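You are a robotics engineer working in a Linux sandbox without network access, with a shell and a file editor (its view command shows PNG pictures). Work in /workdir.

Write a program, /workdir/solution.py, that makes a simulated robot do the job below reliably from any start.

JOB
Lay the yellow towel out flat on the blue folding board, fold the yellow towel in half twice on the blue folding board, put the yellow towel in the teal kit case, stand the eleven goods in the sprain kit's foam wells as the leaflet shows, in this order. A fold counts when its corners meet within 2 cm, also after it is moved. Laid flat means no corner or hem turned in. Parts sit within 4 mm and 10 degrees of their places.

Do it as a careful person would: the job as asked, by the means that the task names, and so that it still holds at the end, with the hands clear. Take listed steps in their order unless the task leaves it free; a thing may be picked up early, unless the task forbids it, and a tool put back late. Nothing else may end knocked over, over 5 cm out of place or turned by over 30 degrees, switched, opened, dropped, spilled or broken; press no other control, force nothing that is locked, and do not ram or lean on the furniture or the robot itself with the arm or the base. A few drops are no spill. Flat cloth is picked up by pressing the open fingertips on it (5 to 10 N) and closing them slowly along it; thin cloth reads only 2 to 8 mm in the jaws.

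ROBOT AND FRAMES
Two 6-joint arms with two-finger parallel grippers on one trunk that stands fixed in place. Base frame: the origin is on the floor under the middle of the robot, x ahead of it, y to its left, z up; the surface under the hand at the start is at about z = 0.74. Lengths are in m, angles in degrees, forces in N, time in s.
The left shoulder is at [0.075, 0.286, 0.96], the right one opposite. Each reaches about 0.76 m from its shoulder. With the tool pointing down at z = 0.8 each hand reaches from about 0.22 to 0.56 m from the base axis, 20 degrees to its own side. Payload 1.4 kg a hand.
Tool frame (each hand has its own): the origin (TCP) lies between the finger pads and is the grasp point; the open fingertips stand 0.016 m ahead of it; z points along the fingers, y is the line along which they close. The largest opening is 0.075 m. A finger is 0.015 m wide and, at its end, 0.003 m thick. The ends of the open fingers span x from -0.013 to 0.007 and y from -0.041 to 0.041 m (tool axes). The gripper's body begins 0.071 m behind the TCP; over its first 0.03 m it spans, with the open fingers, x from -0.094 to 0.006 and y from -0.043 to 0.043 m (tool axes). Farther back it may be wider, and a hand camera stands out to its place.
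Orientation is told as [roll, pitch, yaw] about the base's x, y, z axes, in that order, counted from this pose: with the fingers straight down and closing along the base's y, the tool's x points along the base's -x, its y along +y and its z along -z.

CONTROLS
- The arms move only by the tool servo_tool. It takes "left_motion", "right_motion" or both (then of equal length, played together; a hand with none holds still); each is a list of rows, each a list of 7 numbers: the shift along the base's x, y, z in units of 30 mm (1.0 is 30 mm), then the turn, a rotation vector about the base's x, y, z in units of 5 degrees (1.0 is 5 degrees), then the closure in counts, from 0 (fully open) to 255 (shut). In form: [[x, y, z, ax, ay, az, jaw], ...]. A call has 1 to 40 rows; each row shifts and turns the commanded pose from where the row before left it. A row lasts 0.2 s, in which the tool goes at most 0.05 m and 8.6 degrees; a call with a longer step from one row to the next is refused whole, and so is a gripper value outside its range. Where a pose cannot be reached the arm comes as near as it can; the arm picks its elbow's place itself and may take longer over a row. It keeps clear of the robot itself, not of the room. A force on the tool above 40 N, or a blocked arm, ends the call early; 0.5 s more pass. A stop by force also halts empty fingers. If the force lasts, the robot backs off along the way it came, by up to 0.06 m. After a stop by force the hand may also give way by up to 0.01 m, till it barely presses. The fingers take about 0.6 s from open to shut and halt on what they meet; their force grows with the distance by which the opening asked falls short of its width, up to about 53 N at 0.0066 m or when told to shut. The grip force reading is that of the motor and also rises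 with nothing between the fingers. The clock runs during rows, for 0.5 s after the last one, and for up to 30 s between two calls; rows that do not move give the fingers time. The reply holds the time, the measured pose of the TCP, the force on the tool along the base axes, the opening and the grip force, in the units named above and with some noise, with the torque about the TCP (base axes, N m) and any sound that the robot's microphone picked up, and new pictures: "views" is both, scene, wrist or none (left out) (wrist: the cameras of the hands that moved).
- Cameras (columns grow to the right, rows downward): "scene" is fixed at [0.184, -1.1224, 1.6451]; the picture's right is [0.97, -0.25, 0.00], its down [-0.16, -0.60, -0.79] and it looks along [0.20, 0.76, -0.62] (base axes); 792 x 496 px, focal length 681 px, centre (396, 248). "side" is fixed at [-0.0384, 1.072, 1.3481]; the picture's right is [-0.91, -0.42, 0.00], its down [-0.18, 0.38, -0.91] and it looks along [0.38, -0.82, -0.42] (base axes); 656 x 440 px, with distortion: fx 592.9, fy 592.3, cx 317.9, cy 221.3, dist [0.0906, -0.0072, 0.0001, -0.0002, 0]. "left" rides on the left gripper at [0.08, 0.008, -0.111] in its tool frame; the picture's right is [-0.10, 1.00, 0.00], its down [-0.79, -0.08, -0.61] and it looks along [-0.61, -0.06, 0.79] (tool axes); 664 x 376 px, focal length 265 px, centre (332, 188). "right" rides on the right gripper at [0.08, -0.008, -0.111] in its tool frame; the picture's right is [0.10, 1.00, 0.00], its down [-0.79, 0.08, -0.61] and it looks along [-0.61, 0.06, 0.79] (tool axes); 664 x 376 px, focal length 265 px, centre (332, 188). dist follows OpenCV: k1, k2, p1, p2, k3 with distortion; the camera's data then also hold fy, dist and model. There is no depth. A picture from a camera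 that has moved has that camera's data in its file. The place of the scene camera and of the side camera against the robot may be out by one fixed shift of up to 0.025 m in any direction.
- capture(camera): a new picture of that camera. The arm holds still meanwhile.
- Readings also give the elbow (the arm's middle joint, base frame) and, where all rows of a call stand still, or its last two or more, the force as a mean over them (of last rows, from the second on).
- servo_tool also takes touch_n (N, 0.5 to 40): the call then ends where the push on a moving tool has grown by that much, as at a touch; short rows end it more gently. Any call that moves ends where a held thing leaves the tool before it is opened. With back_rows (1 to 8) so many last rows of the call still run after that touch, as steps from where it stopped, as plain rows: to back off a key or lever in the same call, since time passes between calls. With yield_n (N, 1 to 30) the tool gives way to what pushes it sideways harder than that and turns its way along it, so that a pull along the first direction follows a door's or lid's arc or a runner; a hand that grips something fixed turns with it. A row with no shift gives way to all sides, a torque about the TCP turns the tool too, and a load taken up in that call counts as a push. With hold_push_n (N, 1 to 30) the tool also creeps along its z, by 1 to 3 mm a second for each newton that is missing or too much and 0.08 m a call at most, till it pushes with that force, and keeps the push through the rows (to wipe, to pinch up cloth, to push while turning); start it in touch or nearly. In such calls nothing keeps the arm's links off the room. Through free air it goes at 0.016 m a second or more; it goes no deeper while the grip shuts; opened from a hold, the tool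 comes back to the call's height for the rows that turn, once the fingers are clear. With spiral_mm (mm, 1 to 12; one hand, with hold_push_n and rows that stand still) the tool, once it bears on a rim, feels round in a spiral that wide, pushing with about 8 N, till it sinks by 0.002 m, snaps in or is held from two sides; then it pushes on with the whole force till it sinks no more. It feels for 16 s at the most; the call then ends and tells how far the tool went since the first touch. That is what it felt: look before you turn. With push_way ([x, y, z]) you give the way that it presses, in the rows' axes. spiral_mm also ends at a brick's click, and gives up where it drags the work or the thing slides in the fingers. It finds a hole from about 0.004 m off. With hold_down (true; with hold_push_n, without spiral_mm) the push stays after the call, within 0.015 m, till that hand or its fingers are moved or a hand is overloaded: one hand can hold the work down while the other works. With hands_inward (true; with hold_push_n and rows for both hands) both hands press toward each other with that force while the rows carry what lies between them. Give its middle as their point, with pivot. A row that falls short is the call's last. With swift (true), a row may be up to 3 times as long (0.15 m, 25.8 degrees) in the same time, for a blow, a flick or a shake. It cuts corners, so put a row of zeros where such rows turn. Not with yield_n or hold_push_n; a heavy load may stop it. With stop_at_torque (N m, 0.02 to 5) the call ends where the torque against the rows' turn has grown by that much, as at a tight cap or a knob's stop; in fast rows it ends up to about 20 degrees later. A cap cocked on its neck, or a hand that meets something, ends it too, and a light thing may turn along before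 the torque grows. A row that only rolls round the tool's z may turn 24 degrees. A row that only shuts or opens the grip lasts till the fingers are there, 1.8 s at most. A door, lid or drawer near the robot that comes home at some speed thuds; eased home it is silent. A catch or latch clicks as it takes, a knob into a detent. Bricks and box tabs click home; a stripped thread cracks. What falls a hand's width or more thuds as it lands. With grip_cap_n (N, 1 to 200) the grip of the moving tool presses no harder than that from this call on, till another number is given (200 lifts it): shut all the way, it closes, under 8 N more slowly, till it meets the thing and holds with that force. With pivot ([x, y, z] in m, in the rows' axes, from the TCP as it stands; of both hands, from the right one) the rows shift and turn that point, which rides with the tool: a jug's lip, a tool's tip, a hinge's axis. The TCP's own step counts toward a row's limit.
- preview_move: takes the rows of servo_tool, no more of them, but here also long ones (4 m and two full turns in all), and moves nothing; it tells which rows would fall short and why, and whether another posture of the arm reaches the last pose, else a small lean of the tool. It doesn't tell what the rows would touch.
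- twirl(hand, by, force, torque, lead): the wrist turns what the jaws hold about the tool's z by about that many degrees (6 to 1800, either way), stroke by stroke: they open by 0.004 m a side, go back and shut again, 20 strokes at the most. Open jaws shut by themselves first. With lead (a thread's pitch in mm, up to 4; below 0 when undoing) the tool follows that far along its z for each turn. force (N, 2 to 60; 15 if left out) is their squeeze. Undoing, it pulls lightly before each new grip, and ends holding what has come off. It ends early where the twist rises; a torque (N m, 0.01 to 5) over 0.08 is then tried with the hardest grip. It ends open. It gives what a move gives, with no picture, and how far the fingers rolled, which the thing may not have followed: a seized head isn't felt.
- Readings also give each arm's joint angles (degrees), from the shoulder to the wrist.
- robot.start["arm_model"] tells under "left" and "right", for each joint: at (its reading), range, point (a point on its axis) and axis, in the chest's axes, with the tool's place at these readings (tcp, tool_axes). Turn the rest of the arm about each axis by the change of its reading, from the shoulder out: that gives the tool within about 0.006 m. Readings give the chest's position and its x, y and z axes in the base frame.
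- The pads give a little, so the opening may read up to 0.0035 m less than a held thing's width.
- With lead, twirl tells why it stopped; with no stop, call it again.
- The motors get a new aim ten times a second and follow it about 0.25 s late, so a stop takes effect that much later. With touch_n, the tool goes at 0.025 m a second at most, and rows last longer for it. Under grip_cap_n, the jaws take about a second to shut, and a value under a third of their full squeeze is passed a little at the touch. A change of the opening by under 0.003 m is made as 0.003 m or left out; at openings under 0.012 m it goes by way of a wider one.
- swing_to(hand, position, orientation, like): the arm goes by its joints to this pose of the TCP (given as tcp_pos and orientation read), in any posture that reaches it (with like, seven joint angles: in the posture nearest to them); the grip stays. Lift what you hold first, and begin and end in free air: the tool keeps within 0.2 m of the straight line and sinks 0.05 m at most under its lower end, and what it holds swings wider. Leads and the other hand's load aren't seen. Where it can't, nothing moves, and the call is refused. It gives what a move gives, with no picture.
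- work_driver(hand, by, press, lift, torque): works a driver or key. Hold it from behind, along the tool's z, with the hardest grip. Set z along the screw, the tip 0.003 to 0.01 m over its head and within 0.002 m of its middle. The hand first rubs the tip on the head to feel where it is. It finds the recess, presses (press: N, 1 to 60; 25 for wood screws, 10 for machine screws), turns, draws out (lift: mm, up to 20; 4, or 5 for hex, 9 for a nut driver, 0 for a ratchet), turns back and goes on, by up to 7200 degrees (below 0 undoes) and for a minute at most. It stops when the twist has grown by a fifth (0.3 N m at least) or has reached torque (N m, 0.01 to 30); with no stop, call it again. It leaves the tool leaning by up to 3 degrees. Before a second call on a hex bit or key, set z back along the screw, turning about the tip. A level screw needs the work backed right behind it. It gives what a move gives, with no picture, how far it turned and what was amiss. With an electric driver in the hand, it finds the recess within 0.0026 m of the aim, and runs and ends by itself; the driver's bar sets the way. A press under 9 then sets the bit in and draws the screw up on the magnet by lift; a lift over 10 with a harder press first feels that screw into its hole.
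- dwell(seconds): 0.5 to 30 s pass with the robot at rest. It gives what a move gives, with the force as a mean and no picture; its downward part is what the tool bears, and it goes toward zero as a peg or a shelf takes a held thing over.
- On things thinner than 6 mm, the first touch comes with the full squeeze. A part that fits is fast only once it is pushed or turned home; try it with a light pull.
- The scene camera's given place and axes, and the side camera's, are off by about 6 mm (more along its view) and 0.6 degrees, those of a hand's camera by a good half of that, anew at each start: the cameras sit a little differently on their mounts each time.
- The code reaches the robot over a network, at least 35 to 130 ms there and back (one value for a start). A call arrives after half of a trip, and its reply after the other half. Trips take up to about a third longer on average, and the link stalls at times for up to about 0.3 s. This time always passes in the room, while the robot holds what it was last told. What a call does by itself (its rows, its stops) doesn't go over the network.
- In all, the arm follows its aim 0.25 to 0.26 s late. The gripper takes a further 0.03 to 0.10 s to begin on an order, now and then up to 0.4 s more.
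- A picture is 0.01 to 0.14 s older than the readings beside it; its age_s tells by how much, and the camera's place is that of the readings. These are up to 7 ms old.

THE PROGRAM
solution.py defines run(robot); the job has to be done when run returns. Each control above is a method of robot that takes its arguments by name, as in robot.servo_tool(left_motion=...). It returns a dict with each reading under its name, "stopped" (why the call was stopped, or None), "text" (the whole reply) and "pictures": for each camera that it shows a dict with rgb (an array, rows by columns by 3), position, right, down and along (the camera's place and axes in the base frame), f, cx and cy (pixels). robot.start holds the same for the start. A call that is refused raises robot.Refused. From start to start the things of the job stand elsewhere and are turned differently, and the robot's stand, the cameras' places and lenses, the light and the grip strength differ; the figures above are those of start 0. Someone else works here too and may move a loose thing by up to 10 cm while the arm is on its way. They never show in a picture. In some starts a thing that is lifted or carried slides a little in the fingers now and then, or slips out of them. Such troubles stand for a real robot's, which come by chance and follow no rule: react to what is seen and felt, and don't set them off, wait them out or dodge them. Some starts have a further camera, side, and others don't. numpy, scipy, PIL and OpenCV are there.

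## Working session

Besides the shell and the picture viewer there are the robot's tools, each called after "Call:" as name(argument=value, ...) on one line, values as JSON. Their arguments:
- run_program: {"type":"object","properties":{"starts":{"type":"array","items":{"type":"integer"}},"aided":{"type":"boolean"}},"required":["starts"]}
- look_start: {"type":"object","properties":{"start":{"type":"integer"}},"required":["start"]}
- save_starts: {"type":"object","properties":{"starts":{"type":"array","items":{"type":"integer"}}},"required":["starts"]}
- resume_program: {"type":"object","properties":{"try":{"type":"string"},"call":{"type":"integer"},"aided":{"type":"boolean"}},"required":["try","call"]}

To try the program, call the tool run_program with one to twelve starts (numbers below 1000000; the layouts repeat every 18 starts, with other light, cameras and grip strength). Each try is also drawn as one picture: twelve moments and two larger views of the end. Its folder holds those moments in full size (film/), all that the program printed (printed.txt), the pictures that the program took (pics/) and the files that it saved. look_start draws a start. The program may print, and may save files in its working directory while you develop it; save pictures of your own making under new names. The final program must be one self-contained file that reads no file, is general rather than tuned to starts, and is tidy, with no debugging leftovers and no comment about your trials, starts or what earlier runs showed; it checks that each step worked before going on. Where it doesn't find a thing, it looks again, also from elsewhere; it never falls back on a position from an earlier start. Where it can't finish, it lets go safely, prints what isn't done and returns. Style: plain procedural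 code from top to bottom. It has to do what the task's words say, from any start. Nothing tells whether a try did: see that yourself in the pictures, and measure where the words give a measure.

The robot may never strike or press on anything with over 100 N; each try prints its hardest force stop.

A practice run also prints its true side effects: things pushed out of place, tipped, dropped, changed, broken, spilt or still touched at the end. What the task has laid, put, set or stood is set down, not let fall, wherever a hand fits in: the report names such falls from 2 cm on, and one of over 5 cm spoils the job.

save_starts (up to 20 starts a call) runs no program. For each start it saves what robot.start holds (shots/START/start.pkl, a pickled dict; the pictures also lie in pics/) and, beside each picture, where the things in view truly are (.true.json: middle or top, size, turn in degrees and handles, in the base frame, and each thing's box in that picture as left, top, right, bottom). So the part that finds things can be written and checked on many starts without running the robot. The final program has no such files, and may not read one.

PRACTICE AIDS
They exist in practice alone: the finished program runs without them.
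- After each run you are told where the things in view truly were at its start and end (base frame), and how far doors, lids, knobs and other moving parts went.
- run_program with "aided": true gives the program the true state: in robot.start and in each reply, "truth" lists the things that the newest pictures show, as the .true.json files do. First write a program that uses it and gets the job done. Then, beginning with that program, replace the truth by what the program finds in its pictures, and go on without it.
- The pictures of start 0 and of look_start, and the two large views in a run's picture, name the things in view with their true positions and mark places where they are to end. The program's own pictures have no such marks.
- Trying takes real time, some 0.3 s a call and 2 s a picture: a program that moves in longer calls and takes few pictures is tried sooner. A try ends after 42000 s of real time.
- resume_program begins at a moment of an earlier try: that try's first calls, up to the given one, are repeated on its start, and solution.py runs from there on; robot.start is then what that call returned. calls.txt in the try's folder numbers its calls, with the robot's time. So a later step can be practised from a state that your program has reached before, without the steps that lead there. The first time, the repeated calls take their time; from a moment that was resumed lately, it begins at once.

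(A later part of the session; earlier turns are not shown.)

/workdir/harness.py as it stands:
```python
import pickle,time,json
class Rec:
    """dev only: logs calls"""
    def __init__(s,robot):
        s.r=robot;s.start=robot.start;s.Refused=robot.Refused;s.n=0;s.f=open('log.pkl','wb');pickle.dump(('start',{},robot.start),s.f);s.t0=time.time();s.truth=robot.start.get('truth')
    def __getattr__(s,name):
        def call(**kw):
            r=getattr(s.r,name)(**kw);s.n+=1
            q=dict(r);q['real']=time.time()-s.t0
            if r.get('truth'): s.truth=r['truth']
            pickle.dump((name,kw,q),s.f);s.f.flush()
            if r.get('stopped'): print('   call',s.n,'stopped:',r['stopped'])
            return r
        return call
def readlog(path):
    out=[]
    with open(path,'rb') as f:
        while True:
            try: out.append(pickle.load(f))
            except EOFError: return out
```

```bash
cd /workdir && cat src/g_goods.py
```

```text
# --------------------------------------------------------------------------------------- planning a grip
# A hold is the right tool's pose in a good's axes. A place is a foot and axes that a good is to have.

PAD = np.array([0.001, 0.0, 0.010])
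GRIP_DEPTH = {"bandage": 0.016, "jar": 0.013, "can": 0.022, "roll": 0.005, "box": 0.017, "vial": 0.015}
HEADINGS, TILTS = np.arange(0, 360, 7.5) * DEG, np.arange(-60, 101, 2.5) * DEG
FINGER_GAP = 0.006


def distance_to(good, points):
    half = half_size(good.kind)
    local = (points - good.foot) @ good.axes - half * UP
    if good.kind == "box":
        return outside_box(local, half)
    return outside_box(stack(norm(local[..., :2]), local[..., 2]), half[1:])


def finger_points(width):
    """Points all over the two fingers, in the tool's axes."""
    rings = FINGER.reshape(4, 4, 3)
    rings = np.vstack([np.linspace(a, b, count, endpoint=False) for a, b, count in zip(rings, rings[1:], (4, 3, 2))]
                      + [rings[3:]])
    backs = np.linspace(rings[:, 1], rings[:, 3], 5).reshape(-1, 3)
    points = np.vstack([rings[:, 0], backs]) + [0, width / 2, 0]
    return np.vstack([points, points * [1, -1, 1]])


def body_points():
    """Points on the underside of the right hand's body and round its camera, in the tool's axes."""
    palm = stack(*combinations(np.linspace(-0.094, 0.006, 6), np.linspace(-0.045, 0.045, 6), [-0.06]))
    back = stack(*combinations([-0.094, 0.006], np.linspace(-0.045, 0.045, 4), [-0.08, -0.1, -0.13, -0.16]))
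    camera = S.mount["right"][0] + stack(*combinations(*[(-0.012, 0.012)] * 3))
    return np.vstack([palm, back, camera, S.mount["right"][0] - np.outer([0.03, 0.05], [1, 0, 0])])


def placed(points, pose):
    return pose[0][..., None, :] + points @ np.swapaxes(pose[1], -1, -2)


def goods_gap(points, but):
    """The least distance from each set of points to all the goods but one."""
    near = [good for good in S.goods if good is not but and norm(points[..., :2] - good.foot[:2]).min() < 0.12]
    return np.min([np.full(points.shape[:-2], 0.05)] + [distance_to(good, points).min(-1) for good in near], 0)


def ground_gap(points):
    return (points[..., 2] - ground_under(points)).min(-1)


def leaflet_line():
    """The leaflet stands beyond this x and leans away from the robot."""
    return S.x[BOARD][0] + BOARD_HALF[0] + 0.02


def crowding(gap, wanted):
    return np.where(gap > 0, 3 * np.maximum(1 - gap / wanted, 0) ** 2, np.inf)


def holds_on(kind, depth, short):
    """The holds on a good, some way below its top and short of its middle, for each tilt and each heading."""
    headings = np.arange(4) * np.pi / 2 if kind == "box" else HEADINGS
    axes = attitude(headings, TILTS[:, None])
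    return (GOODS[kind][1] - depth) * UP - axes @ PAD - short * at_height(axes[..., 2], 0.0), axes


def width_of(kind, hold):
    """How wide a good is between the fingers."""
    return 2 * np.where((kind == "box") & (np.abs(hold[1][..., 0, 1]) > 0.7), BOX_HALF[0], GOODS[kind][0])


def pose_at(place, hold):
    return place.foot + turned(place.axes, hold[0]), place.axes @ hold[1]


def hold_costs(good, place, holds, gap):
    """What it costs to have holds on a good at places, with the fingers `gap` from its sides."""
    tcp, axes = pose_at(place, holds)
    axes = np.broadcast_to(axes, tcp.shape + (3,))
    q, above = (joints_for("right", (tcp + rise * UP, axes)) for rise in (0, 0.08))
    cost = np.maximum(2 * strain_of("right", q), strain_of("right", above))
    cost += crowding(np.minimum(body_gap("right", q), body_gap("right", above)), 0.016) * 0.7
    widths = np.broadcast_to(width_of(good.kind, holds), cost.shape)
    farthest = max(leaflet_line(), place.foot[..., 0].max() + 0.03)
    for width in np.unique(widths):
        for part, air in ((finger_points(width + 2 * gap), 0.0), (body_points(), 0.007)):
            pick = np.isfinite(cost) & (widths == width)
            if pick.any():
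                points = placed(part, (tcp[pick], axes[pick]))
                ahead = (farthest + 0.35 * (points[..., 2] - TABLE_Z) - points[..., 0]).min(-1)
                cost[pick] += crowding(goods_gap(points, good) - air, 0.009) + crowding(ahead, 0.006) / 3
                cost[pick] += crowding(ground_gap(points) - air + 0.005, air + 0.006) / 2
    sight = np.linspace(S.mount["right"][0], PAD + 0.02 * UP, 12)[2:-2]
    return cost + 0.7 * (goods_gap(placed(sight, (tcp, axes)), good) < 0.006)


def well_place(index):
    foot = at_height(from_frame(S.x[CASE], WELLS[index][1]), FLOOR_Z)
    return SimpleNamespace(foot=foot, axes=rot_z(S.x[CASE][2]))


def entry(index, ways):
    """The places by which a good enters its well: leaning toward a way, low edge first, on to the wall, upright."""
    kind, well = WELLS[index][0], well_place(index)
    lean, bias = (16 if kind == "vial" else 12) * DEG, 0.004 if kind == "box" else 0.003
    dip = lean * norm(half_size(kind)[:2]) / np.sqrt(2) * (1.35 if kind == "box" else 1)
    way = rot_z(ways + S.x[CASE][2])
    stops = [(-bias, dip + 0.009, 1), (-bias, dip + 0.0025, 1), (-bias, -0.0015, 1), (0.002, -0.0045, 1),
             (0.003, -0.008, 0.35), (0.001, FLOOR_Z - FOAM_Z, 0)]
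    return [SimpleNamespace(foot=at_height(well.foot, FOAM_Z + z) + along * way[..., 0],
                            axes=way @ rot_y(share * lean) @ rot_z(-ways)) for along, z, share in stops]


def entry_costs(good, index, holds):
    """The ways in which a good may lean into a well, and what each costs with each of some holds."""
    ways = (np.arange(4) + 0.5) * np.pi / 2 if good.kind == "box" else np.arange(8) * np.pi / 4
    place = entry(index, ways[:, None])[3]
    skin = placed(np.vstack([points for _, points, _ in surface(good.kind, 0.004)]), (place.foot, place.axes))
    sideways = direction(ways) @ holds[1][:, :2, 1].T
    return ways, hold_costs(good, place, holds, 0) + crowding(goods_gap(skin, good), 0.004) - 0.5 * sideways ** 2 + 0.5


def free_spots(good):
    """The roomiest spots on the table at three distances that suit the right hand, and what each costs."""
    spots = at_height(level_grid((0.42, -0.35), (0.12, 0.18), 0.03).reshape(3, -1, 2), TABLE_Z)
    room = np.minimum(goods_gap(spots[..., None, :] + 0.01 * UP, good),
                      outside_box(to_frame(S.x[CASE], spots), CASE_HALF) - 0.02)
    costs = crowding(room - GOODS[good.kind][0], 0.025) + 30 * norm(spots[..., :2] - [0.38, -0.36]) ** 2
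    return spots[range(3), costs.argmin(1)], costs.min(1)


def plan_move(good, index=None):
    """The cheapest way to move a good to a well or else to a free spot: its cost and the holds at both ends."""
    spots = [(resting(good.kind, spot[:2], 0, 0), cost) for spot, cost in zip(*free_spots(good))]
    if posture_of(good):
        spots += [(resting(good.kind, spots[0][0].foot[:2], side * 110 * DEG, posture_of(good)), 3) for side in (1, -1)]
    best = SimpleNamespace(cost=np.inf)
    for depth, short, extra in ((1, 0, 0), (0.45, 0, 1.5), (0.3, 0.009 if good.kind == "box" else 0.004, 4)):
        if best.cost < extra:
            break
        holds = holds_on(good.kind, max(depth * GRIP_DEPTH[good.kind], 0.002), short)
        taking = hold_costs(good, good, holds, FINGER_GAP) + extra + 1 - good.match
        for tcp, axes in S.missed:
            alike = np.trace(axes.T @ good.axes @ holds[1], axis1=-2, axis2=-1) > 1 + 2 * np.cos(20 * DEG)
            taking += 0.8 * alike * (norm(pose_at(good, holds)[0] - tcp) < 0.03)
        taking += ((TILTS[:, None] - 12 * DEG) / (50 * DEG if index is None else 25 * DEG)) ** 2
        taking += 20 * (good.axes @ holds[1])[..., 2, 1] ** 2
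        turns = np.arange(taking.shape[1])
        turns = np.abs(wrap(turns - turns[:, None], len(turns)))
        changes = np.where((good.kind == "box") & (turns % 2 == 1) & (index is not None), np.inf, 0.003 * turns)
        for place, cost in spots if index is None else [(well_place(index), 0)]:
            pairs = taking[:, :, None] + hold_costs(good, place, holds, 0.0025)[:, None] + changes + cost
            costs = pairs.min(1)
            pick = np.unravel_index(np.argsort(costs, None)[:80], costs.shape)
            costs = costs[pick]
            if index is not None:
                costs += entry_costs(good, index, (holds[0][pick], holds[1][pick]))[1].min(0)
            if costs.min() < best.cost:
                tilt, last = np.array(pick)[:, costs.argmin()]
                first = pairs[tilt, :, last].argmin()
                take, leave = ((holds[0][tilt, i], holds[1][tilt, i]) for i in (first, first if index is None else last))
                best = SimpleNamespace(cost=costs.min(), good=good, index=index, take=take, leave=leave)
    return best


def plan_for(index):
    """The next move toward filling a well: straight there, or by way of a free spot where the grip is awkward."""
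    loose = [good for good in S.goods if good.well is None]
    fitting = [good for good in loose if good.kind == WELLS[index][0]]
    best = min((plan_move(good, index) for good in fitting), key=lambda plan: plan.cost)
    neighbours = [good for good in loose if any(0 < norm(good.foot - other.foot) < 0.09 for other in fitting)]
    for goods, limit in ((fitting, 2.9), (neighbours, 99)):
        if best.cost > limit:
            plans = [plan_move(good) for good in goods if not good.shifted]
            best = min([best] + plans, key=lambda plan: plan.cost + 1.5 * (plan is not best))
    if not np.isfinite(best.cost):
        see_goods(look_from_above(at_height(patch(fitting[0].foot, 0.04), TABLE_Z + 0.03), S.looked_from, 0.88))
        if len(S.looked_from) > 4:
            raise Stuck(f"there is no way to take the {WELLS[index][0]}")
        raise Missed("a good seems out of reach")
    return best


# ------------------------------------------------------------------------------------- handling the goods

def cross_over(pose, width):
    """Take the right hand to a pose: up, over all that stands in the way and clear of the leaflet, and down."""
    now, held = tool_pose("right"), S.held
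    points = [finger_points(max(width, opening("right"))), body_points()]
    points = np.vstack(points + ([(outline_points(held.kind) - held.hold[0]) @ held.hold[1]] if held else []))
    turning = norm(vector_of(pose[1] @ now[1].T)) > 30 * DEG or norm(pose[0] - now[0]) > 0.05
    for height in np.arange(0, 0.25, 0.012) + min(now[0][2], pose[0][2]):
        ends = [(np.array([np.clip(0.21, x, x + 0.02), y, max(z, height)]), axes) for (x, y, z), axes in (now, pose)]
        inner = [(np.r_[np.clip(place[0], 0.23, leaflet_line() - 0.11), place[1:]], axes) for place, axes in ends]
        route = [ends[0], *(inner if turning else []), ends[1]]
        across = np.vstack([np.linspace(joints_for("right", a), joints_for("right", b),
                                        3 * int(np.ceil(way_between("right", a, b) / 0.035)) + 1)[1:]
                            for a, b in zip(route, route[1:])] + [joints_for("right", ends[1])] * 3)
        swept = placed(points, real_pose("right", S.x[PART["right"]], across, S.play["right"], S.slack["right"]))
        if min(goods_gap(swept, held).min(), ground_gap(swept).min()) > 0.014:
            break
    rise = paths_through({"right": [ends[0]]}, 0.025)["right"]
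    sink = [joints_for("right", blend(ends[1], pose, share))
            for share in shares_of(way_between("right", ends[1], pose), 0.025, True)]
    path = rise + list(across[2:-3:3]) + sink
    done = pursue({"right": path}, {"right": np.where(np.arange(len(path)) < len(rise), S.jaw["right"], width)})
    check_hold()
    return done


def check_hold():
    """Keep the held good's pose up to date with the hand, and notice when it has slipped out."""
    good = S.held
    if good:
        tcp, axes = tool_pose("right")
        good.axes = axes @ good.hold[1].T
        good.foot = tcp - good.axes @ good.hold[0]
        if opening("right") < 0.5 * width_of(good.kind, good.hold):
            S.held, S.search = None, tcp[:2]
            forget(good)
            raise Missed("a good has slipped out")


def look_at_goods():
    """A picture by the right hand, with the seated goods following the case and the held one the hand."""
    check_hold()
    view = look("right")
    check_hold()
    for good in S.goods:
        if good.well is not None:
            vars(good).update(vars(well_place(good.well)))
    return view


def look_from_above(points, tried, lowest=0.92):
    pose = viewpoint("right", points, lowest, tried)
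    tried.append(pose[0])
    cross_over(pose, OPEN)
    return look_at_goods()


def missing_kinds():
    known = [good.kind for good in S.goods]
    return [kind for kind in GOODS if known.count(kind) < [each for each, _ in WELLS].count(kind)]


def find_goods():
    """Look over the table from one place after another, beginning where one went missing, till all are known."""
    spots, tried, rounds = [], [], 0
    while missing_kinds():
        if not len(spots):
            if rounds == 3:
                raise Stuck("not to be found: " + ", ".join(missing_kinds()))
            spots = level_grid((0.48, -0.3 + 0.1 * rounds), (0.3, 0.26 + 0.16 * rounds), 0.04).reshape(-1, 2)
            spots, rounds = at_height(spots, TABLE_Z + 0.03), rounds + 1
        middle = spots[norm(spots[:, :2] - S.search).argmin()]
        view = look_from_above(spots[norm(spots - middle) < 0.17], tried)
        see_goods(view, missing_kinds() if S.handled or rounds > 1 else ())
        seen = in_sight(view, project(view, spots)) & (norm(spots - view.pose[0]) < 0.45)
        spots = spots[~seen & (norm(spots - middle) > 0.05)]


def headroom(good):
    """How far the hand has to rise from its hold for the fingertips to clear a good."""
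    return placed(outline_points(good.kind), (good.foot, good.axes))[:, 2].max() + 0.014


def take(plan):
    """Grip a good after a close look at it."""
    good, width = plan.good, float(width_of(plan.good.kind, plan.take))
    S.handled, S.search = True, good.foot[:2]
    for _ in range(2):
        pose = pose_at(good, plan.take)
        rise = headroom(good) - (pose[0] + pose[1] @ FINGERTIPS)[2]
        cross_over(shifted(pose, rise * UP), width + 2 * FINGER_GAP)
        see_goods(look_at_goods())
        if not any(each is good for each in S.goods):
            raise Missed("a good is not where it was")
        if norm(pose_at(good, plan.take)[0] + rise * UP - tool_pose("right")[0]) < 0.012:
            break
    if not np.isfinite(hold_costs(good, good, (plan.take[0][None], plan.take[1][None]), FINGER_GAP - 0.002)).all():
        raise Missed("there is no room for the fingers")
    pose = pose_at(good, plan.take)
    pursue(paths_through({"right": [shifted(pose, (rise - 0.006) * UP)]}, 0.01))
    settle({"right": shifted(pose, (rise - 0.006) * UP)}, 0.003)
    if glide({"right": [pose]}, 0.01) and norm(tool_pose("right")[0] - pose[0]) < 0.008:
        work_jaws({"right": [0, 0]}, grip_cap_n=14 if good.kind == "box" else 18, free=False)
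    if not -0.0055 < opening("right") - width < 0.004:
        work_jaws({"right": [width + 2 * FINGER_GAP] * 3}, free=False)
        pursue(paths_through({"right": [shifted(tool_pose("right"), rise * UP)]}, 0.012))
        S.missed.append(pose)
        forget(good)
        raise Missed("the fingers did not close on the good")
    off, across = good.axes.T @ (tool_pose("right")[0] - pose[0]), plan.take[1][:, 1]
    off = plan.leave[1] @ plan.take[1].T @ (off - across * (off @ across))
    good.hold, good.doubt, S.held = (plan.leave[0] + off, plan.leave[1]), 2.5 if stands(good) else 6, good
    check_hold()


def look_in_hand():
    """See how the held good really sits between the fingers."""
    view, good = look_at_goods(), S.held
    tcp, axes = tool_pose("right")
    across, up = axes[:, 1], good.axes[:, 2]
    for doubt, turn in np.array([(good.doubt, 0.14), (11, 0.3)]) * (0.6 if good.kind == "roll" else 1):
        shifts = [0.0015 * doubt * up, 0.0011 * doubt * np.cross(across, up), 0.002 * across]
        seen = fit_good(good, [view], shifts, [turn * across], tcp + axes @ PAD)
        if seen.match > 0.42 and seen.shown > 0.25:
            good.hold, good.doubt = (seen.axes.T @ (tcp - seen.foot), seen.axes.T @ axes), 1
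            break
    check_hold()
    return view


def release():
    """Press the held good home, open the fingers as far as there is room, and lift them off."""
    good, width = S.held, float(width_of(S.held.kind, S.held.hold))
    bear_down(["right"], 2)
    check_hold()
    gap = np.clip(goods_gap(placed(finger_points(width), tool_pose("right")), good) - 0.003, 0.0028, FINGER_GAP)
    work_jaws({"right": [width + 2 * gap] * 3}, free=False)
    S.held = None
    pursue(paths_through({"right": [shifted(tool_pose("right"), (headroom(good) - tip_of("right")[2]) * UP)]}, 0.01))


def set_down():
    """Stand the held good on a free spot, or lay it there with its top toward the robot if the hold allows no more."""
    good = S.held
    spots, costs = free_spots(good)
    turns = rot_z(HEADINGS) @ np.array([np.eye(3), good.axes])[:, None, None]
    feet = spots[:, None] - (outline_points(good.kind) @ turns[..., 2, :, None]).min(-2) * UP
    costs = costs[:, None] + hold_costs(good, SimpleNamespace(foot=feet, axes=turns), good.hold, FINGER_GAP)
    costs = np.minimum(costs, 99) + 20 * (1 - turns[..., 2, 2]) + 4 * turns[..., 0, 2]
    askew, spot, heading = np.unravel_index(costs.argmin(), costs.shape)
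    place = SimpleNamespace(foot=feet[askew, spot, heading], axes=turns[askew, 0, heading])
    cross_over(shifted(pose_at(place, good.hold), 0.016 * UP), 0)
    look_in_hand()
    glide({"right": [shifted(pose_at(place, good.hold), -0.002 * UP)]}, 0.005, free=False)
    release()
    lying, S.search = posture_of(good), middle_of(good)[:2]
    place = resting(good.kind, S.search, heading_of(good.axes[:, 2 if lying else 0]), lying)
    vars(good).update(vars(place), shifted=not lying)
    see_goods(look_at_goods())


def shows_case(view):
    """Whether a picture has the case, or the goods in it, where they are thought to be."""
    looks = [agreement(good, view) for good in S.goods if good.well is not None]
    return view.case_seen or any(shown > 0.3 and match > 0.35 for shown, match in looks)


def has_entered(good, index):
    """Whether the whole foot of the held good is down in a well."""
    rim = placed(outline_points(good.kind), (good.foot, good.axes))[:16]
    return rim[:, 2].max() < FOAM_Z - 0.004 and norm((good.foot - well_place(index).foot)[:2]) < 0.006


def seat(index):
    """Lower the held good into a well, trying other ways of leaning it until it is seen to be in."""
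    good, failures = S.held, 0
    for _ in range(6):
        ways, costs = entry_costs(good, index, (good.hold[0][None], good.hold[1][None]))
        choice = (costs[:, 0] + failures).argmin()
        if not np.isfinite(costs[choice, 0]):
            break
        cross_over(pose_at(entry(index, ways[choice])[0], good.hold), 0)
        if not shows_case(look_in_hand()):
            cross_over((at_height(tool_pose("right")[0], 0.94), tool_pose("right")[1]), 0)
            find_case("right")
            continue
        stops = [pose_at(place, good.hold) for place in entry(index, ways[choice])]
        if norm(stops[0][0] - tool_pose("right")[0]) > 0.015:
            continue
        glide({"right": stops[1:2]}, 0.006)
        settle({"right": stops[1]}, 0.002)
        glide({"right": stops[2:]}, 0.005, free=False)
        look_in_hand()
        if has_entered(good, index):
            home = shifted(tool_pose("right"), min(FLOOR_Z - good.foot[2], 0) * UP)
            glide({"right": [home if stands(good) else pose_at(well_place(index), good.hold)]}, 0.005, free=False)
            release()
            vars(good).update(vars(well_place(index)), well=index)
            return S.filled.add(index)
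        failures = failures + 0.7 * (np.arange(len(ways)) == choice)
        pursue(paths_through({"right": [shifted(tool_pose("right"), 0.016 * UP)]}, 0.006), free=False)
    raise Missed("a good does not go into its well")


def sits_well(good, views):
    """Whether pictures show a good upright and down in its well."""
    seen = fit_good(good, views, np.eye(3) * 0.002, np.eye(3)[:2] * 0.1, good.foot + 0.01 * UP)
    off, sight = 2 * (middle_of(seen) - middle_of(good)) + good.foot - seen.foot, unit(good.foot - views[-1].pose[0])
    leeway = 1.3 if len(views) > 1 else 1
    return (seen.shown > 0.3 and seen.match > 0.36 / leeway and abs(seen.foot[2] - FLOOR_Z) < 0.0042 * leeway
            and seen.axes[2, 2] > np.cos((12 if good.kind == "roll" else 8) * DEG * leeway)
            and norm(off - sight * (off @ sight)) < 0.0048 * leeway)


def check_seated(good, view):
    """Make sure that a good sits in its well, looking from elsewhere if in doubt; if not, it counts as loose again."""
    views, tried = [view], []
    for _ in range(3):
        if sits_well(good, views):
            return
        tried += list(tool_pose("right")[0] + np.vstack([np.eye(3), -np.eye(3)]) * 0.04)
        views.append(look_from_above(at_height(patch(good.foot, 0.06), FOAM_Z + 0.02), tried, 0.88))
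    if not sits_well(good, views[1:]):
        seen = fit_good(good, views, np.eye(3) * 0.007, np.eye(3)[:2] * 0.3)
        S.filled.remove(good.well)
        vars(good).update(vars(seen), well=None, shifted=False, distance=0.0)
        if seen.match < 0.4:
            S.search = good.foot[:2]
            forget(good)


def stand_goods():
    """Fill the wells in the leaflet's order, and look at them all once more at the end."""
    S.search, S.handled, S.missed, S.looked_from = np.array([0.4, -0.3]), False, [], []
    park("left")
    find_case("right")
    for _ in range(4 * len(WELLS)):
        try:
            if S.held:
                set_down()
            find_goods()
            if len(S.filled) < len(WELLS):
                plan = plan_for(min(set(range(len(WELLS))) - S.filled))
                take(plan)
                if plan.index is not None:
                    seat(plan.index)
                    check_seated(plan.good, look_at_goods())
            else:
                view = look_from_above(at_height(from_frame(S.x[CASE], patch((0.1, 0), (0.06, 0.11))), FOAM_Z), [])
                for good in [good for good in S.goods if good.well is not None]:
                    check_seated(good, view)
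                if len(S.filled) == len(WELLS):
                    return
        except Missed:
            continue
    raise Stuck("the goods do not come to stand in their wells")
```

```bash
cd /workdir && cat gooddev.py gl.py offline.py devlib.py lib.py
```

```text
# dev wrappers for the goods
DEVG=SimpleNamespace(n=0,case=None,limit=120*60)
def T_case(): return [t for t in (S.robot.truth or []) if t['name']=='teal kit case' and 'centre' in t]
def mine(p): return at_height(from_frame(np.r_[S.x[CASE][:2],S.x[BOARD][2]],np.array(p[:2])-DEVG.case),p[2])
def mm(v): return str((np.asarray(v)*1000).round().astype(int).tolist()).replace(', ',',')
def W(*a): print(*a,end=' ',file=F,flush=True)
def true_of(good,within=.03):
    if DEVG.case is None: return None
    c=middle_of(good);T=[t for t in S.robot.truth if t['name'].endswith(good.kind) and norm(mine(t['centre'])-c)<within]
    return min(T,key=lambda t:norm(mine(t['centre'])-c)) if T else None
def err(good,within=.03):
    t=true_of(good,within);return '?' if t is None else mm(middle_of(good)-mine(t['centre']))+'%d/%d'%(np.arccos(min(good.axes[2,2],1))/DEG,t['tilt'])
@wrapper('look_at_goods')
def _(old):
    view=old();DEVG.n+=1;f=sys._getframe(2);tag=f.f_code.co_name
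    if T_case(): DEVG.case=np.array(T_case()[0]['centre'][:2])
    pickle.dump(dict(view=slim(view),tag=tag,T=S.robot.truth,x=S.x,goods=S.goods,target=S.held,tool=tool_pose('right'),width=opening('right'),filled=S.filled,case_seen=view.case_seen,call=S.robot.n),open('g%03d.pkl'%DEVG.n,'wb'));return view
@wrapper('see_goods')
def _(old,view,fallen=()):
    before=list(S.goods);old(view,fallen);new=[g for g in S.goods if not any(g is b for b in before)];gone=[g for g in before if not any(g is b for b in S.goods)]
    if not S.handled: W('s%d+%d'%(DEVG.n,len(new)));new=[g for g in new if DEVG.case is not None and true_of(g,.008) is None]
    for g in new: W('NEW%d'%DEVG.n,g.kind,mm(g.foot[:2]),err(g),'m%.2f'%g.match)
    for g in gone: W('GONE%d'%DEVG.n,g.kind,mm(g.foot[:2]),err(g))
@wrapper('plan_for')
def _(old,index):
    if time.time()-S.robot.t0>DEVG.limit: raise Stuck('dev time')
    p=old(index);W('\n%d%s%s t%d c%.1f g%d #%d'%(index,p.good.kind[:3],'*' if p.index is None else '',np.arccos(-p.take[1][2,2])/DEG*np.sign(p.take[1][2,0]),p.cost,DEVG.n+1,S.robot.n));DEVG.good=p.good;return p
@wrapper('work_jaws')
def _(old,widths,**k):
    if 'grip_cap_n' in k: g=DEVG.good;W('see',err(g))
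    r=old(widths,**k)
    if 'grip_cap_n' in k: W('w%.0f'%(opening('right')*1000))
    return r
@wrapper('look_in_hand')
def _(old):
    h=S.held.hold;v=old();W('|%d%d%s'%(v.located,v.case_seen,'' if S.held.hold is not h else 'NOFIT'),err(S.held));return v
@wrapper('has_entered')
def _(old,good,index):
    r=old(good,index);W('in' if r else 'OUT'+mm(good.foot-well_place(index).foot));return r
@wrapper('check_seated')
def _(old,good,view):
    n=DEVG.n;old(good,view);last=len(S.filled)==11 and DEVG.__dict__.get('full');DEVG.full=len(S.filled)==11
    if not last or DEVG.n>n or good.well is None: W('=>',good.kind[:3] if last else '','ok' if good.well is not None else 'LOOSE','+%d'%(DEVG.n-n) if DEVG.n>n else '',err(good),'t%d r%d'%(S.reply['clock'],(time.time()-S.robot.t0)/60))
@wrapper('follow')
def _(old,*a,**k):
    r=old(*a,**k)
    if not r and 'hold_push_n' not in k: W('{#%d %s}'%(S.robot.n,(S.reply['stopped'] or '')[15:70] or re.findall(r'\(row \d+: ([^;]*); short by ([\d.]+)',S.reply['text'])[:1]))
    return r
def _init(self,*a): Exception.__init__(self,*a);W('MISSED(%s)'%a[0])
Missed.__init__=_init
def knock(kind):
    S.search,S.handled,S.missed,S.looked_from=np.array([.4,-.3]),False,[],[];park('left');find_case('right');find_goods()
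    p=min((plan_move(g) for g in S.goods if g.kind==kind),key=lambda p:p.cost);DEVG.good=g=p.good;take(p);spots,c=free_spots(g);rng=np.random.default_rng(start_no())
    turns=(rot_z(HEADINGS[::2])[:,None]@rot_y(np.array([72*DEG]))[0]@rot_z(HEADINGS[::4])).reshape(-1,3,3)
    feet=spots[:,None]+.035*UP-(turns@(half_size(kind)*UP))
    cost=c[:,None]+hold_costs(g,SimpleNamespace(foot=feet,axes=turns),g.hold,.006)+rng.random(feet.shape[:2])+10*((turns@g.hold[1])[:,2,1])**2
    i,j=np.unravel_index(cost.argmin(),cost.shape);W('knock',cost.min())
    cross_over(pose_at(SimpleNamespace(foot=feet[i,j],axes=turns[j]),g.hold),0);work_jaws({'right':[.07]*4});S.held=None;S.goods=[]
    glide({'right':[shifted(tool_pose('right'),.06*UP)]});cross_over(rest_pose('right'),OPEN)
    old=globals()['find_goods']
    def f(): S.handled=True;globals()['find_goods']=old;old()
    globals()['find_goods']=f
# offline access to the goods pictures of a run
exec(open('/workdir/offline.py').read())
def recs(run,s,tag=None):
    for f in sorted(glob.glob(f'/workdir/runs/{run}_start{s}/g*.pkl')):
        d=SimpleNamespace(**pickle.load(open(f,'rb')));d.n=int(f[-7:-4])
        if tag is None or d.tag in tag.split(): yield d
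def crop(d,point,half,size=200,img=None):
    v=SimpleNamespace(**d.view) if isinstance(d.view,dict) else d.view;uv=project(v,point);r=max(half*v.f/norm(point-v.pose[0]),12)
    return cv2.resize(cv2.getRectSubPix((v.rgb if img is None else img).astype(np.float32),(int(2*r),int(2*r)),tuple((uv-.5).tolist())),(size,size),interpolation=cv2.INTER_CUBIC).clip(0,255).astype(np.uint8)
def sheet(ims,cols):
    ims=ims+[ims[0]*0]*(-len(ims)%cols);cv2.imwrite('/workdir/tmp/a.png',np.vstack([np.hstack(ims[i:i+cols]) for i in range(0,len(ims),cols)])[...,::-1])
STARTS22=[0,1,2,3,4,6,7,9,10,14,16,17]
def truths(d,case=[None]):
    """true goods of a record in my frame"""
    c=[t for t in d.T if t['name']=='teal kit case' and 'centre' in t]
    if c: case[0]=np.array(c[0]['centre'][:2])
    out=[]
    for t in d.T:
        k=t['name'].split()[-1]
        if k in GOODS and case[0] is not None:
            p=at_height(from_frame(np.r_[d.x[CASE][:2],d.x[BOARD][2]],np.array(t['centre'][:2])-case[0]),t['centre'][2])
            out.append(SimpleNamespace(kind=k,foot=p-GOODS[k][1]/2*UP,axes=rot_z((t['yaw']+90)*DEG+d.x[BOARD][2]),tilt=t['tilt'],centre=p,t=t))
    return out
import sys;sys.path.insert(0,'/workdir')
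exec(open('/workdir/lib.py').read())
from harness import *
import fake,glob
np.set_printoptions(precision=3,suppress=True,linewidth=220)
def first(run,s):
    with open(f'/workdir/runs/{run}_start{s}/log.pkl','rb') as f: return pickle.load(f)[2]
def boot(run,s):
    rb=SimpleNamespace(start=first(run,s));set_up(rb);begin_calibration(rb.start['pictures'])
def revive(d):
    v=SimpleNamespace(**d);v.rgb=v.rgb.astype(np.float32);v.hidden=v.hidden.astype(np.float32);v.shade=(cv2.GaussianBlur(v.rgb,(0,0),.7)+2)/v.gain.astype(np.float32);paint(v);return v
def load(run,s,m):
    d=pickle.load(open(f'/workdir/runs/{run}_start{s}/s%02d.pkl'%m,'rb'));S.x=d['x'];S.size=d['size']
    for h in HANDS: S.q[h]=joints_for(h,rest_pose(h))
    d['views']=[revive(v) for v in d['views']];d['extra']=[revive(v) for v in d['extra']];d['shape']=towel_shape(d['views'],d['layers']);return SimpleNamespace(**d)
import sys,os,pickle,traceback
from harness import *
np.set_printoptions(precision=3,suppress=True,linewidth=220)
F=open('dev.txt','w') if '/runs/' in os.getcwd() else sys.stdout
def P(*a): print(*a,file=F,flush=True)
def start_no(): return int(os.getcwd().split('start')[-1].split('_')[0])
def true_towel():
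    T=[t for t in (S.robot.truth or []) if 'towel' in t['name']]
    return T[0] if T else None
def map_image(shape,marks=(),T=None,title=''):
    g=level_grid(from_frame(S.x[CASE],BAY_MIDDLE) if 'bay' in title else S.x[BOARD],.23,.0015)[::-1,::-1];im=np.zeros(g.shape[:2]+(3,),np.float32)
    for v in shape.views[::-1]:
        uv=project(v,at_height(g,BOARD_Z+.002));m=in_sight(v,uv);im[m]=sample(v.rgb,uv)[m]
    im=np.ascontiguousarray(im.astype(np.uint8));px=lambda p:tuple(np.round((g[0,0]-np.asarray(p)[:2])[::-1]/.0015).astype(int).tolist())
    for p,c in zip(shape.outline[::2],shape.clear[::2]): cv2.circle(im,px(p),0,(0,255,0) if c else (255,0,255))
    for p in marks: cv2.drawMarker(im,px(p),(255,255,255),0,9)
    if T:
        for k,p in enumerate(T['own_corners']): cv2.circle(im,px(p),4,(255,0,0));cv2.putText(im,'%d:%d'%(k,p[2]*1000-746),tuple(np.array(px(p))+5),0,.35,(255,255,255))
    cv2.putText(im,title,(3,12),0,.42,(255,80,80));return im
NOTE=[0]
def note(tag,shape=None,marks=()):
    T=true_towel();NOTE[0]+=1
    P(tag,'call',S.robot.n,'t',S.reply['clock'],'real %d'%(time.time()-S.robot.t0),'open',[opening(h) for h in HANDS],'spread %.2f views %s clear %.2f'%(shape.spread,[int(v.located) for v in shape.views],shape.clear.mean()) if shape else '',T and (T['lies_open'],T['own_corners']))
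    if shape is not None: cv2.imwrite('m%02d.png'%NOTE[0],map_image(shape,marks,T,'%d %s %s'%(start_no(),tag,T and T['lies_open']))[...,::-1])
def snapshot(path=None):
    d={k:v for k,v in S.__dict__.items() if k!='robot'};d['_truth']=S.robot.truth;d['_n']=S.robot.n
    d['reply']={k:v for k,v in d['reply'].items() if k not in('pictures','arm_model')}
    pickle.dump(d,open(path or 'snap%03d.pkl'%S.robot.n,'wb'));P('snapshot',S.robot.n)
def restore(robot,path):
    S.__dict__.clear();d=pickle.load(open('/workdir/runs/'+path,'rb'));S.robot=robot;robot.truth=d.pop('_truth');robot.n=d.pop('_n');S.__dict__.update(d)
def run_no(): return int(os.path.basename(os.getcwd()).split('_')[0])
def shot(cam,tag):
    p=S.robot.capture(camera=cam)['pictures'][cam];NOTE[0]+=1;im=np.ascontiguousarray(p['rgb'][...,::-1])
    if cam in HANDS: im=im[68:,178:486]
    cv2.putText(im,'%d %s %s'%(run_no(),cam,tag),(3,12),0,.42,(80,80,255));cv2.imwrite('m%02d.png'%NOTE[0],im)
def corners_true(): return np.array(true_towel()['own_corners'])
def report(tag,hands):
    S.robot.capture(camera='scene')
    P('  ',tag,[(h,np.sort((norm(corners_true()-tip_of(h))*1000).round())[:2],opening(h)) for h in hands])
def gaps(tag,shape):
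    C=corners_true();D=norm(C[:,None]-C)*1000
    r=cv2.minAreaRect(shape.outline.astype(np.float32))
    P('GAPS',tag,np.sort(D[np.triu_indices(4,1)]).round(),'xy',np.sort(norm((C[:,None]-C)[...,:2])[np.triu_indices(4,1)]*1000).round()[[1,5]],((C-[0,0,.746])*1000).round().astype(int).tolist(),'rect',np.round(r[1],4),'sides',sides_of(four_corners(shape)))
def resume(robot,snap,n=None):
    restore(robot,snap);take_readings(robot.start)
    if n: robot.n=n
    for h in HANDS:
        S.aim[h]=forward(h,S.q[h]);S.doubt[h][:,0,0]+=(2*DEG)**2;S.jaw[h]=OPEN if opening(h)>.07 else opening(h) if opening(h)>.012 else 0
def wide(cam,tag):
    p=S.robot.capture(camera=cam)['pictures'][cam];NOTE[0]+=1;im=np.ascontiguousarray(p['rgb'][...,::-1])
    im=im[100:300,232:432] if cam in HANDS else im
    im=cv2.resize(im,(308,308),interpolation=cv2.INTER_CUBIC)
    cv2.putText(im,'%d %s %s'%(run_no(),cam,tag),(3,12),0,.42,(80,80,255));cv2.imwrite('m%02d.png'%NOTE[0],im)
def watch(cam,point,half,tag):
    v=make_view(cam,S.robot.capture(camera=cam)['pictures'][cam]);NOTE[0]+=1
    uv=project(v,np.asarray(point,float));r=max(half*v.f/norm(point-v.pose[0]),12)
    im=cv2.resize(cv2.getRectSubPix(v.rgb,(int(2*r),int(2*r)),tuple(uv.tolist())),(308,308),interpolation=cv2.INTER_CUBIC).clip(0,255).astype(np.uint8)[...,::-1].copy()
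    cv2.putText(im,'%d %s %s'%(run_no(),cam,tag),(3,12),0,.42,(80,80,255));cv2.imwrite('m%02d.png'%NOTE[0],im)
def full(cam,tag):
    p=S.robot.capture(camera=cam)['pictures'][cam];NOTE[0]+=1;im=cv2.resize(np.ascontiguousarray(p['rgb'][:300,150:514,::-1]),(308,308),interpolation=cv2.INTER_AREA)
    cv2.putText(im,'%d %s %s'%(run_no(),cam,tag),(3,12),0,.42,(80,80,255));cv2.imwrite('m%02d.png'%NOTE[0],im)
import glob
SRC=''.join(open(f).read() for f in sorted(glob.glob('/workdir/src/[a-y]_*.py')))
open('/workdir/tmp/all.py','w').write(SRC)
exec(compile(SRC,'/workdir/tmp/all.py','exec'))
import os,sys
if '/runs/' not in os.getcwd() and os.path.exists('/workdir/tmp/a.png'): os.remove('/workdir/tmp/a.png')
```

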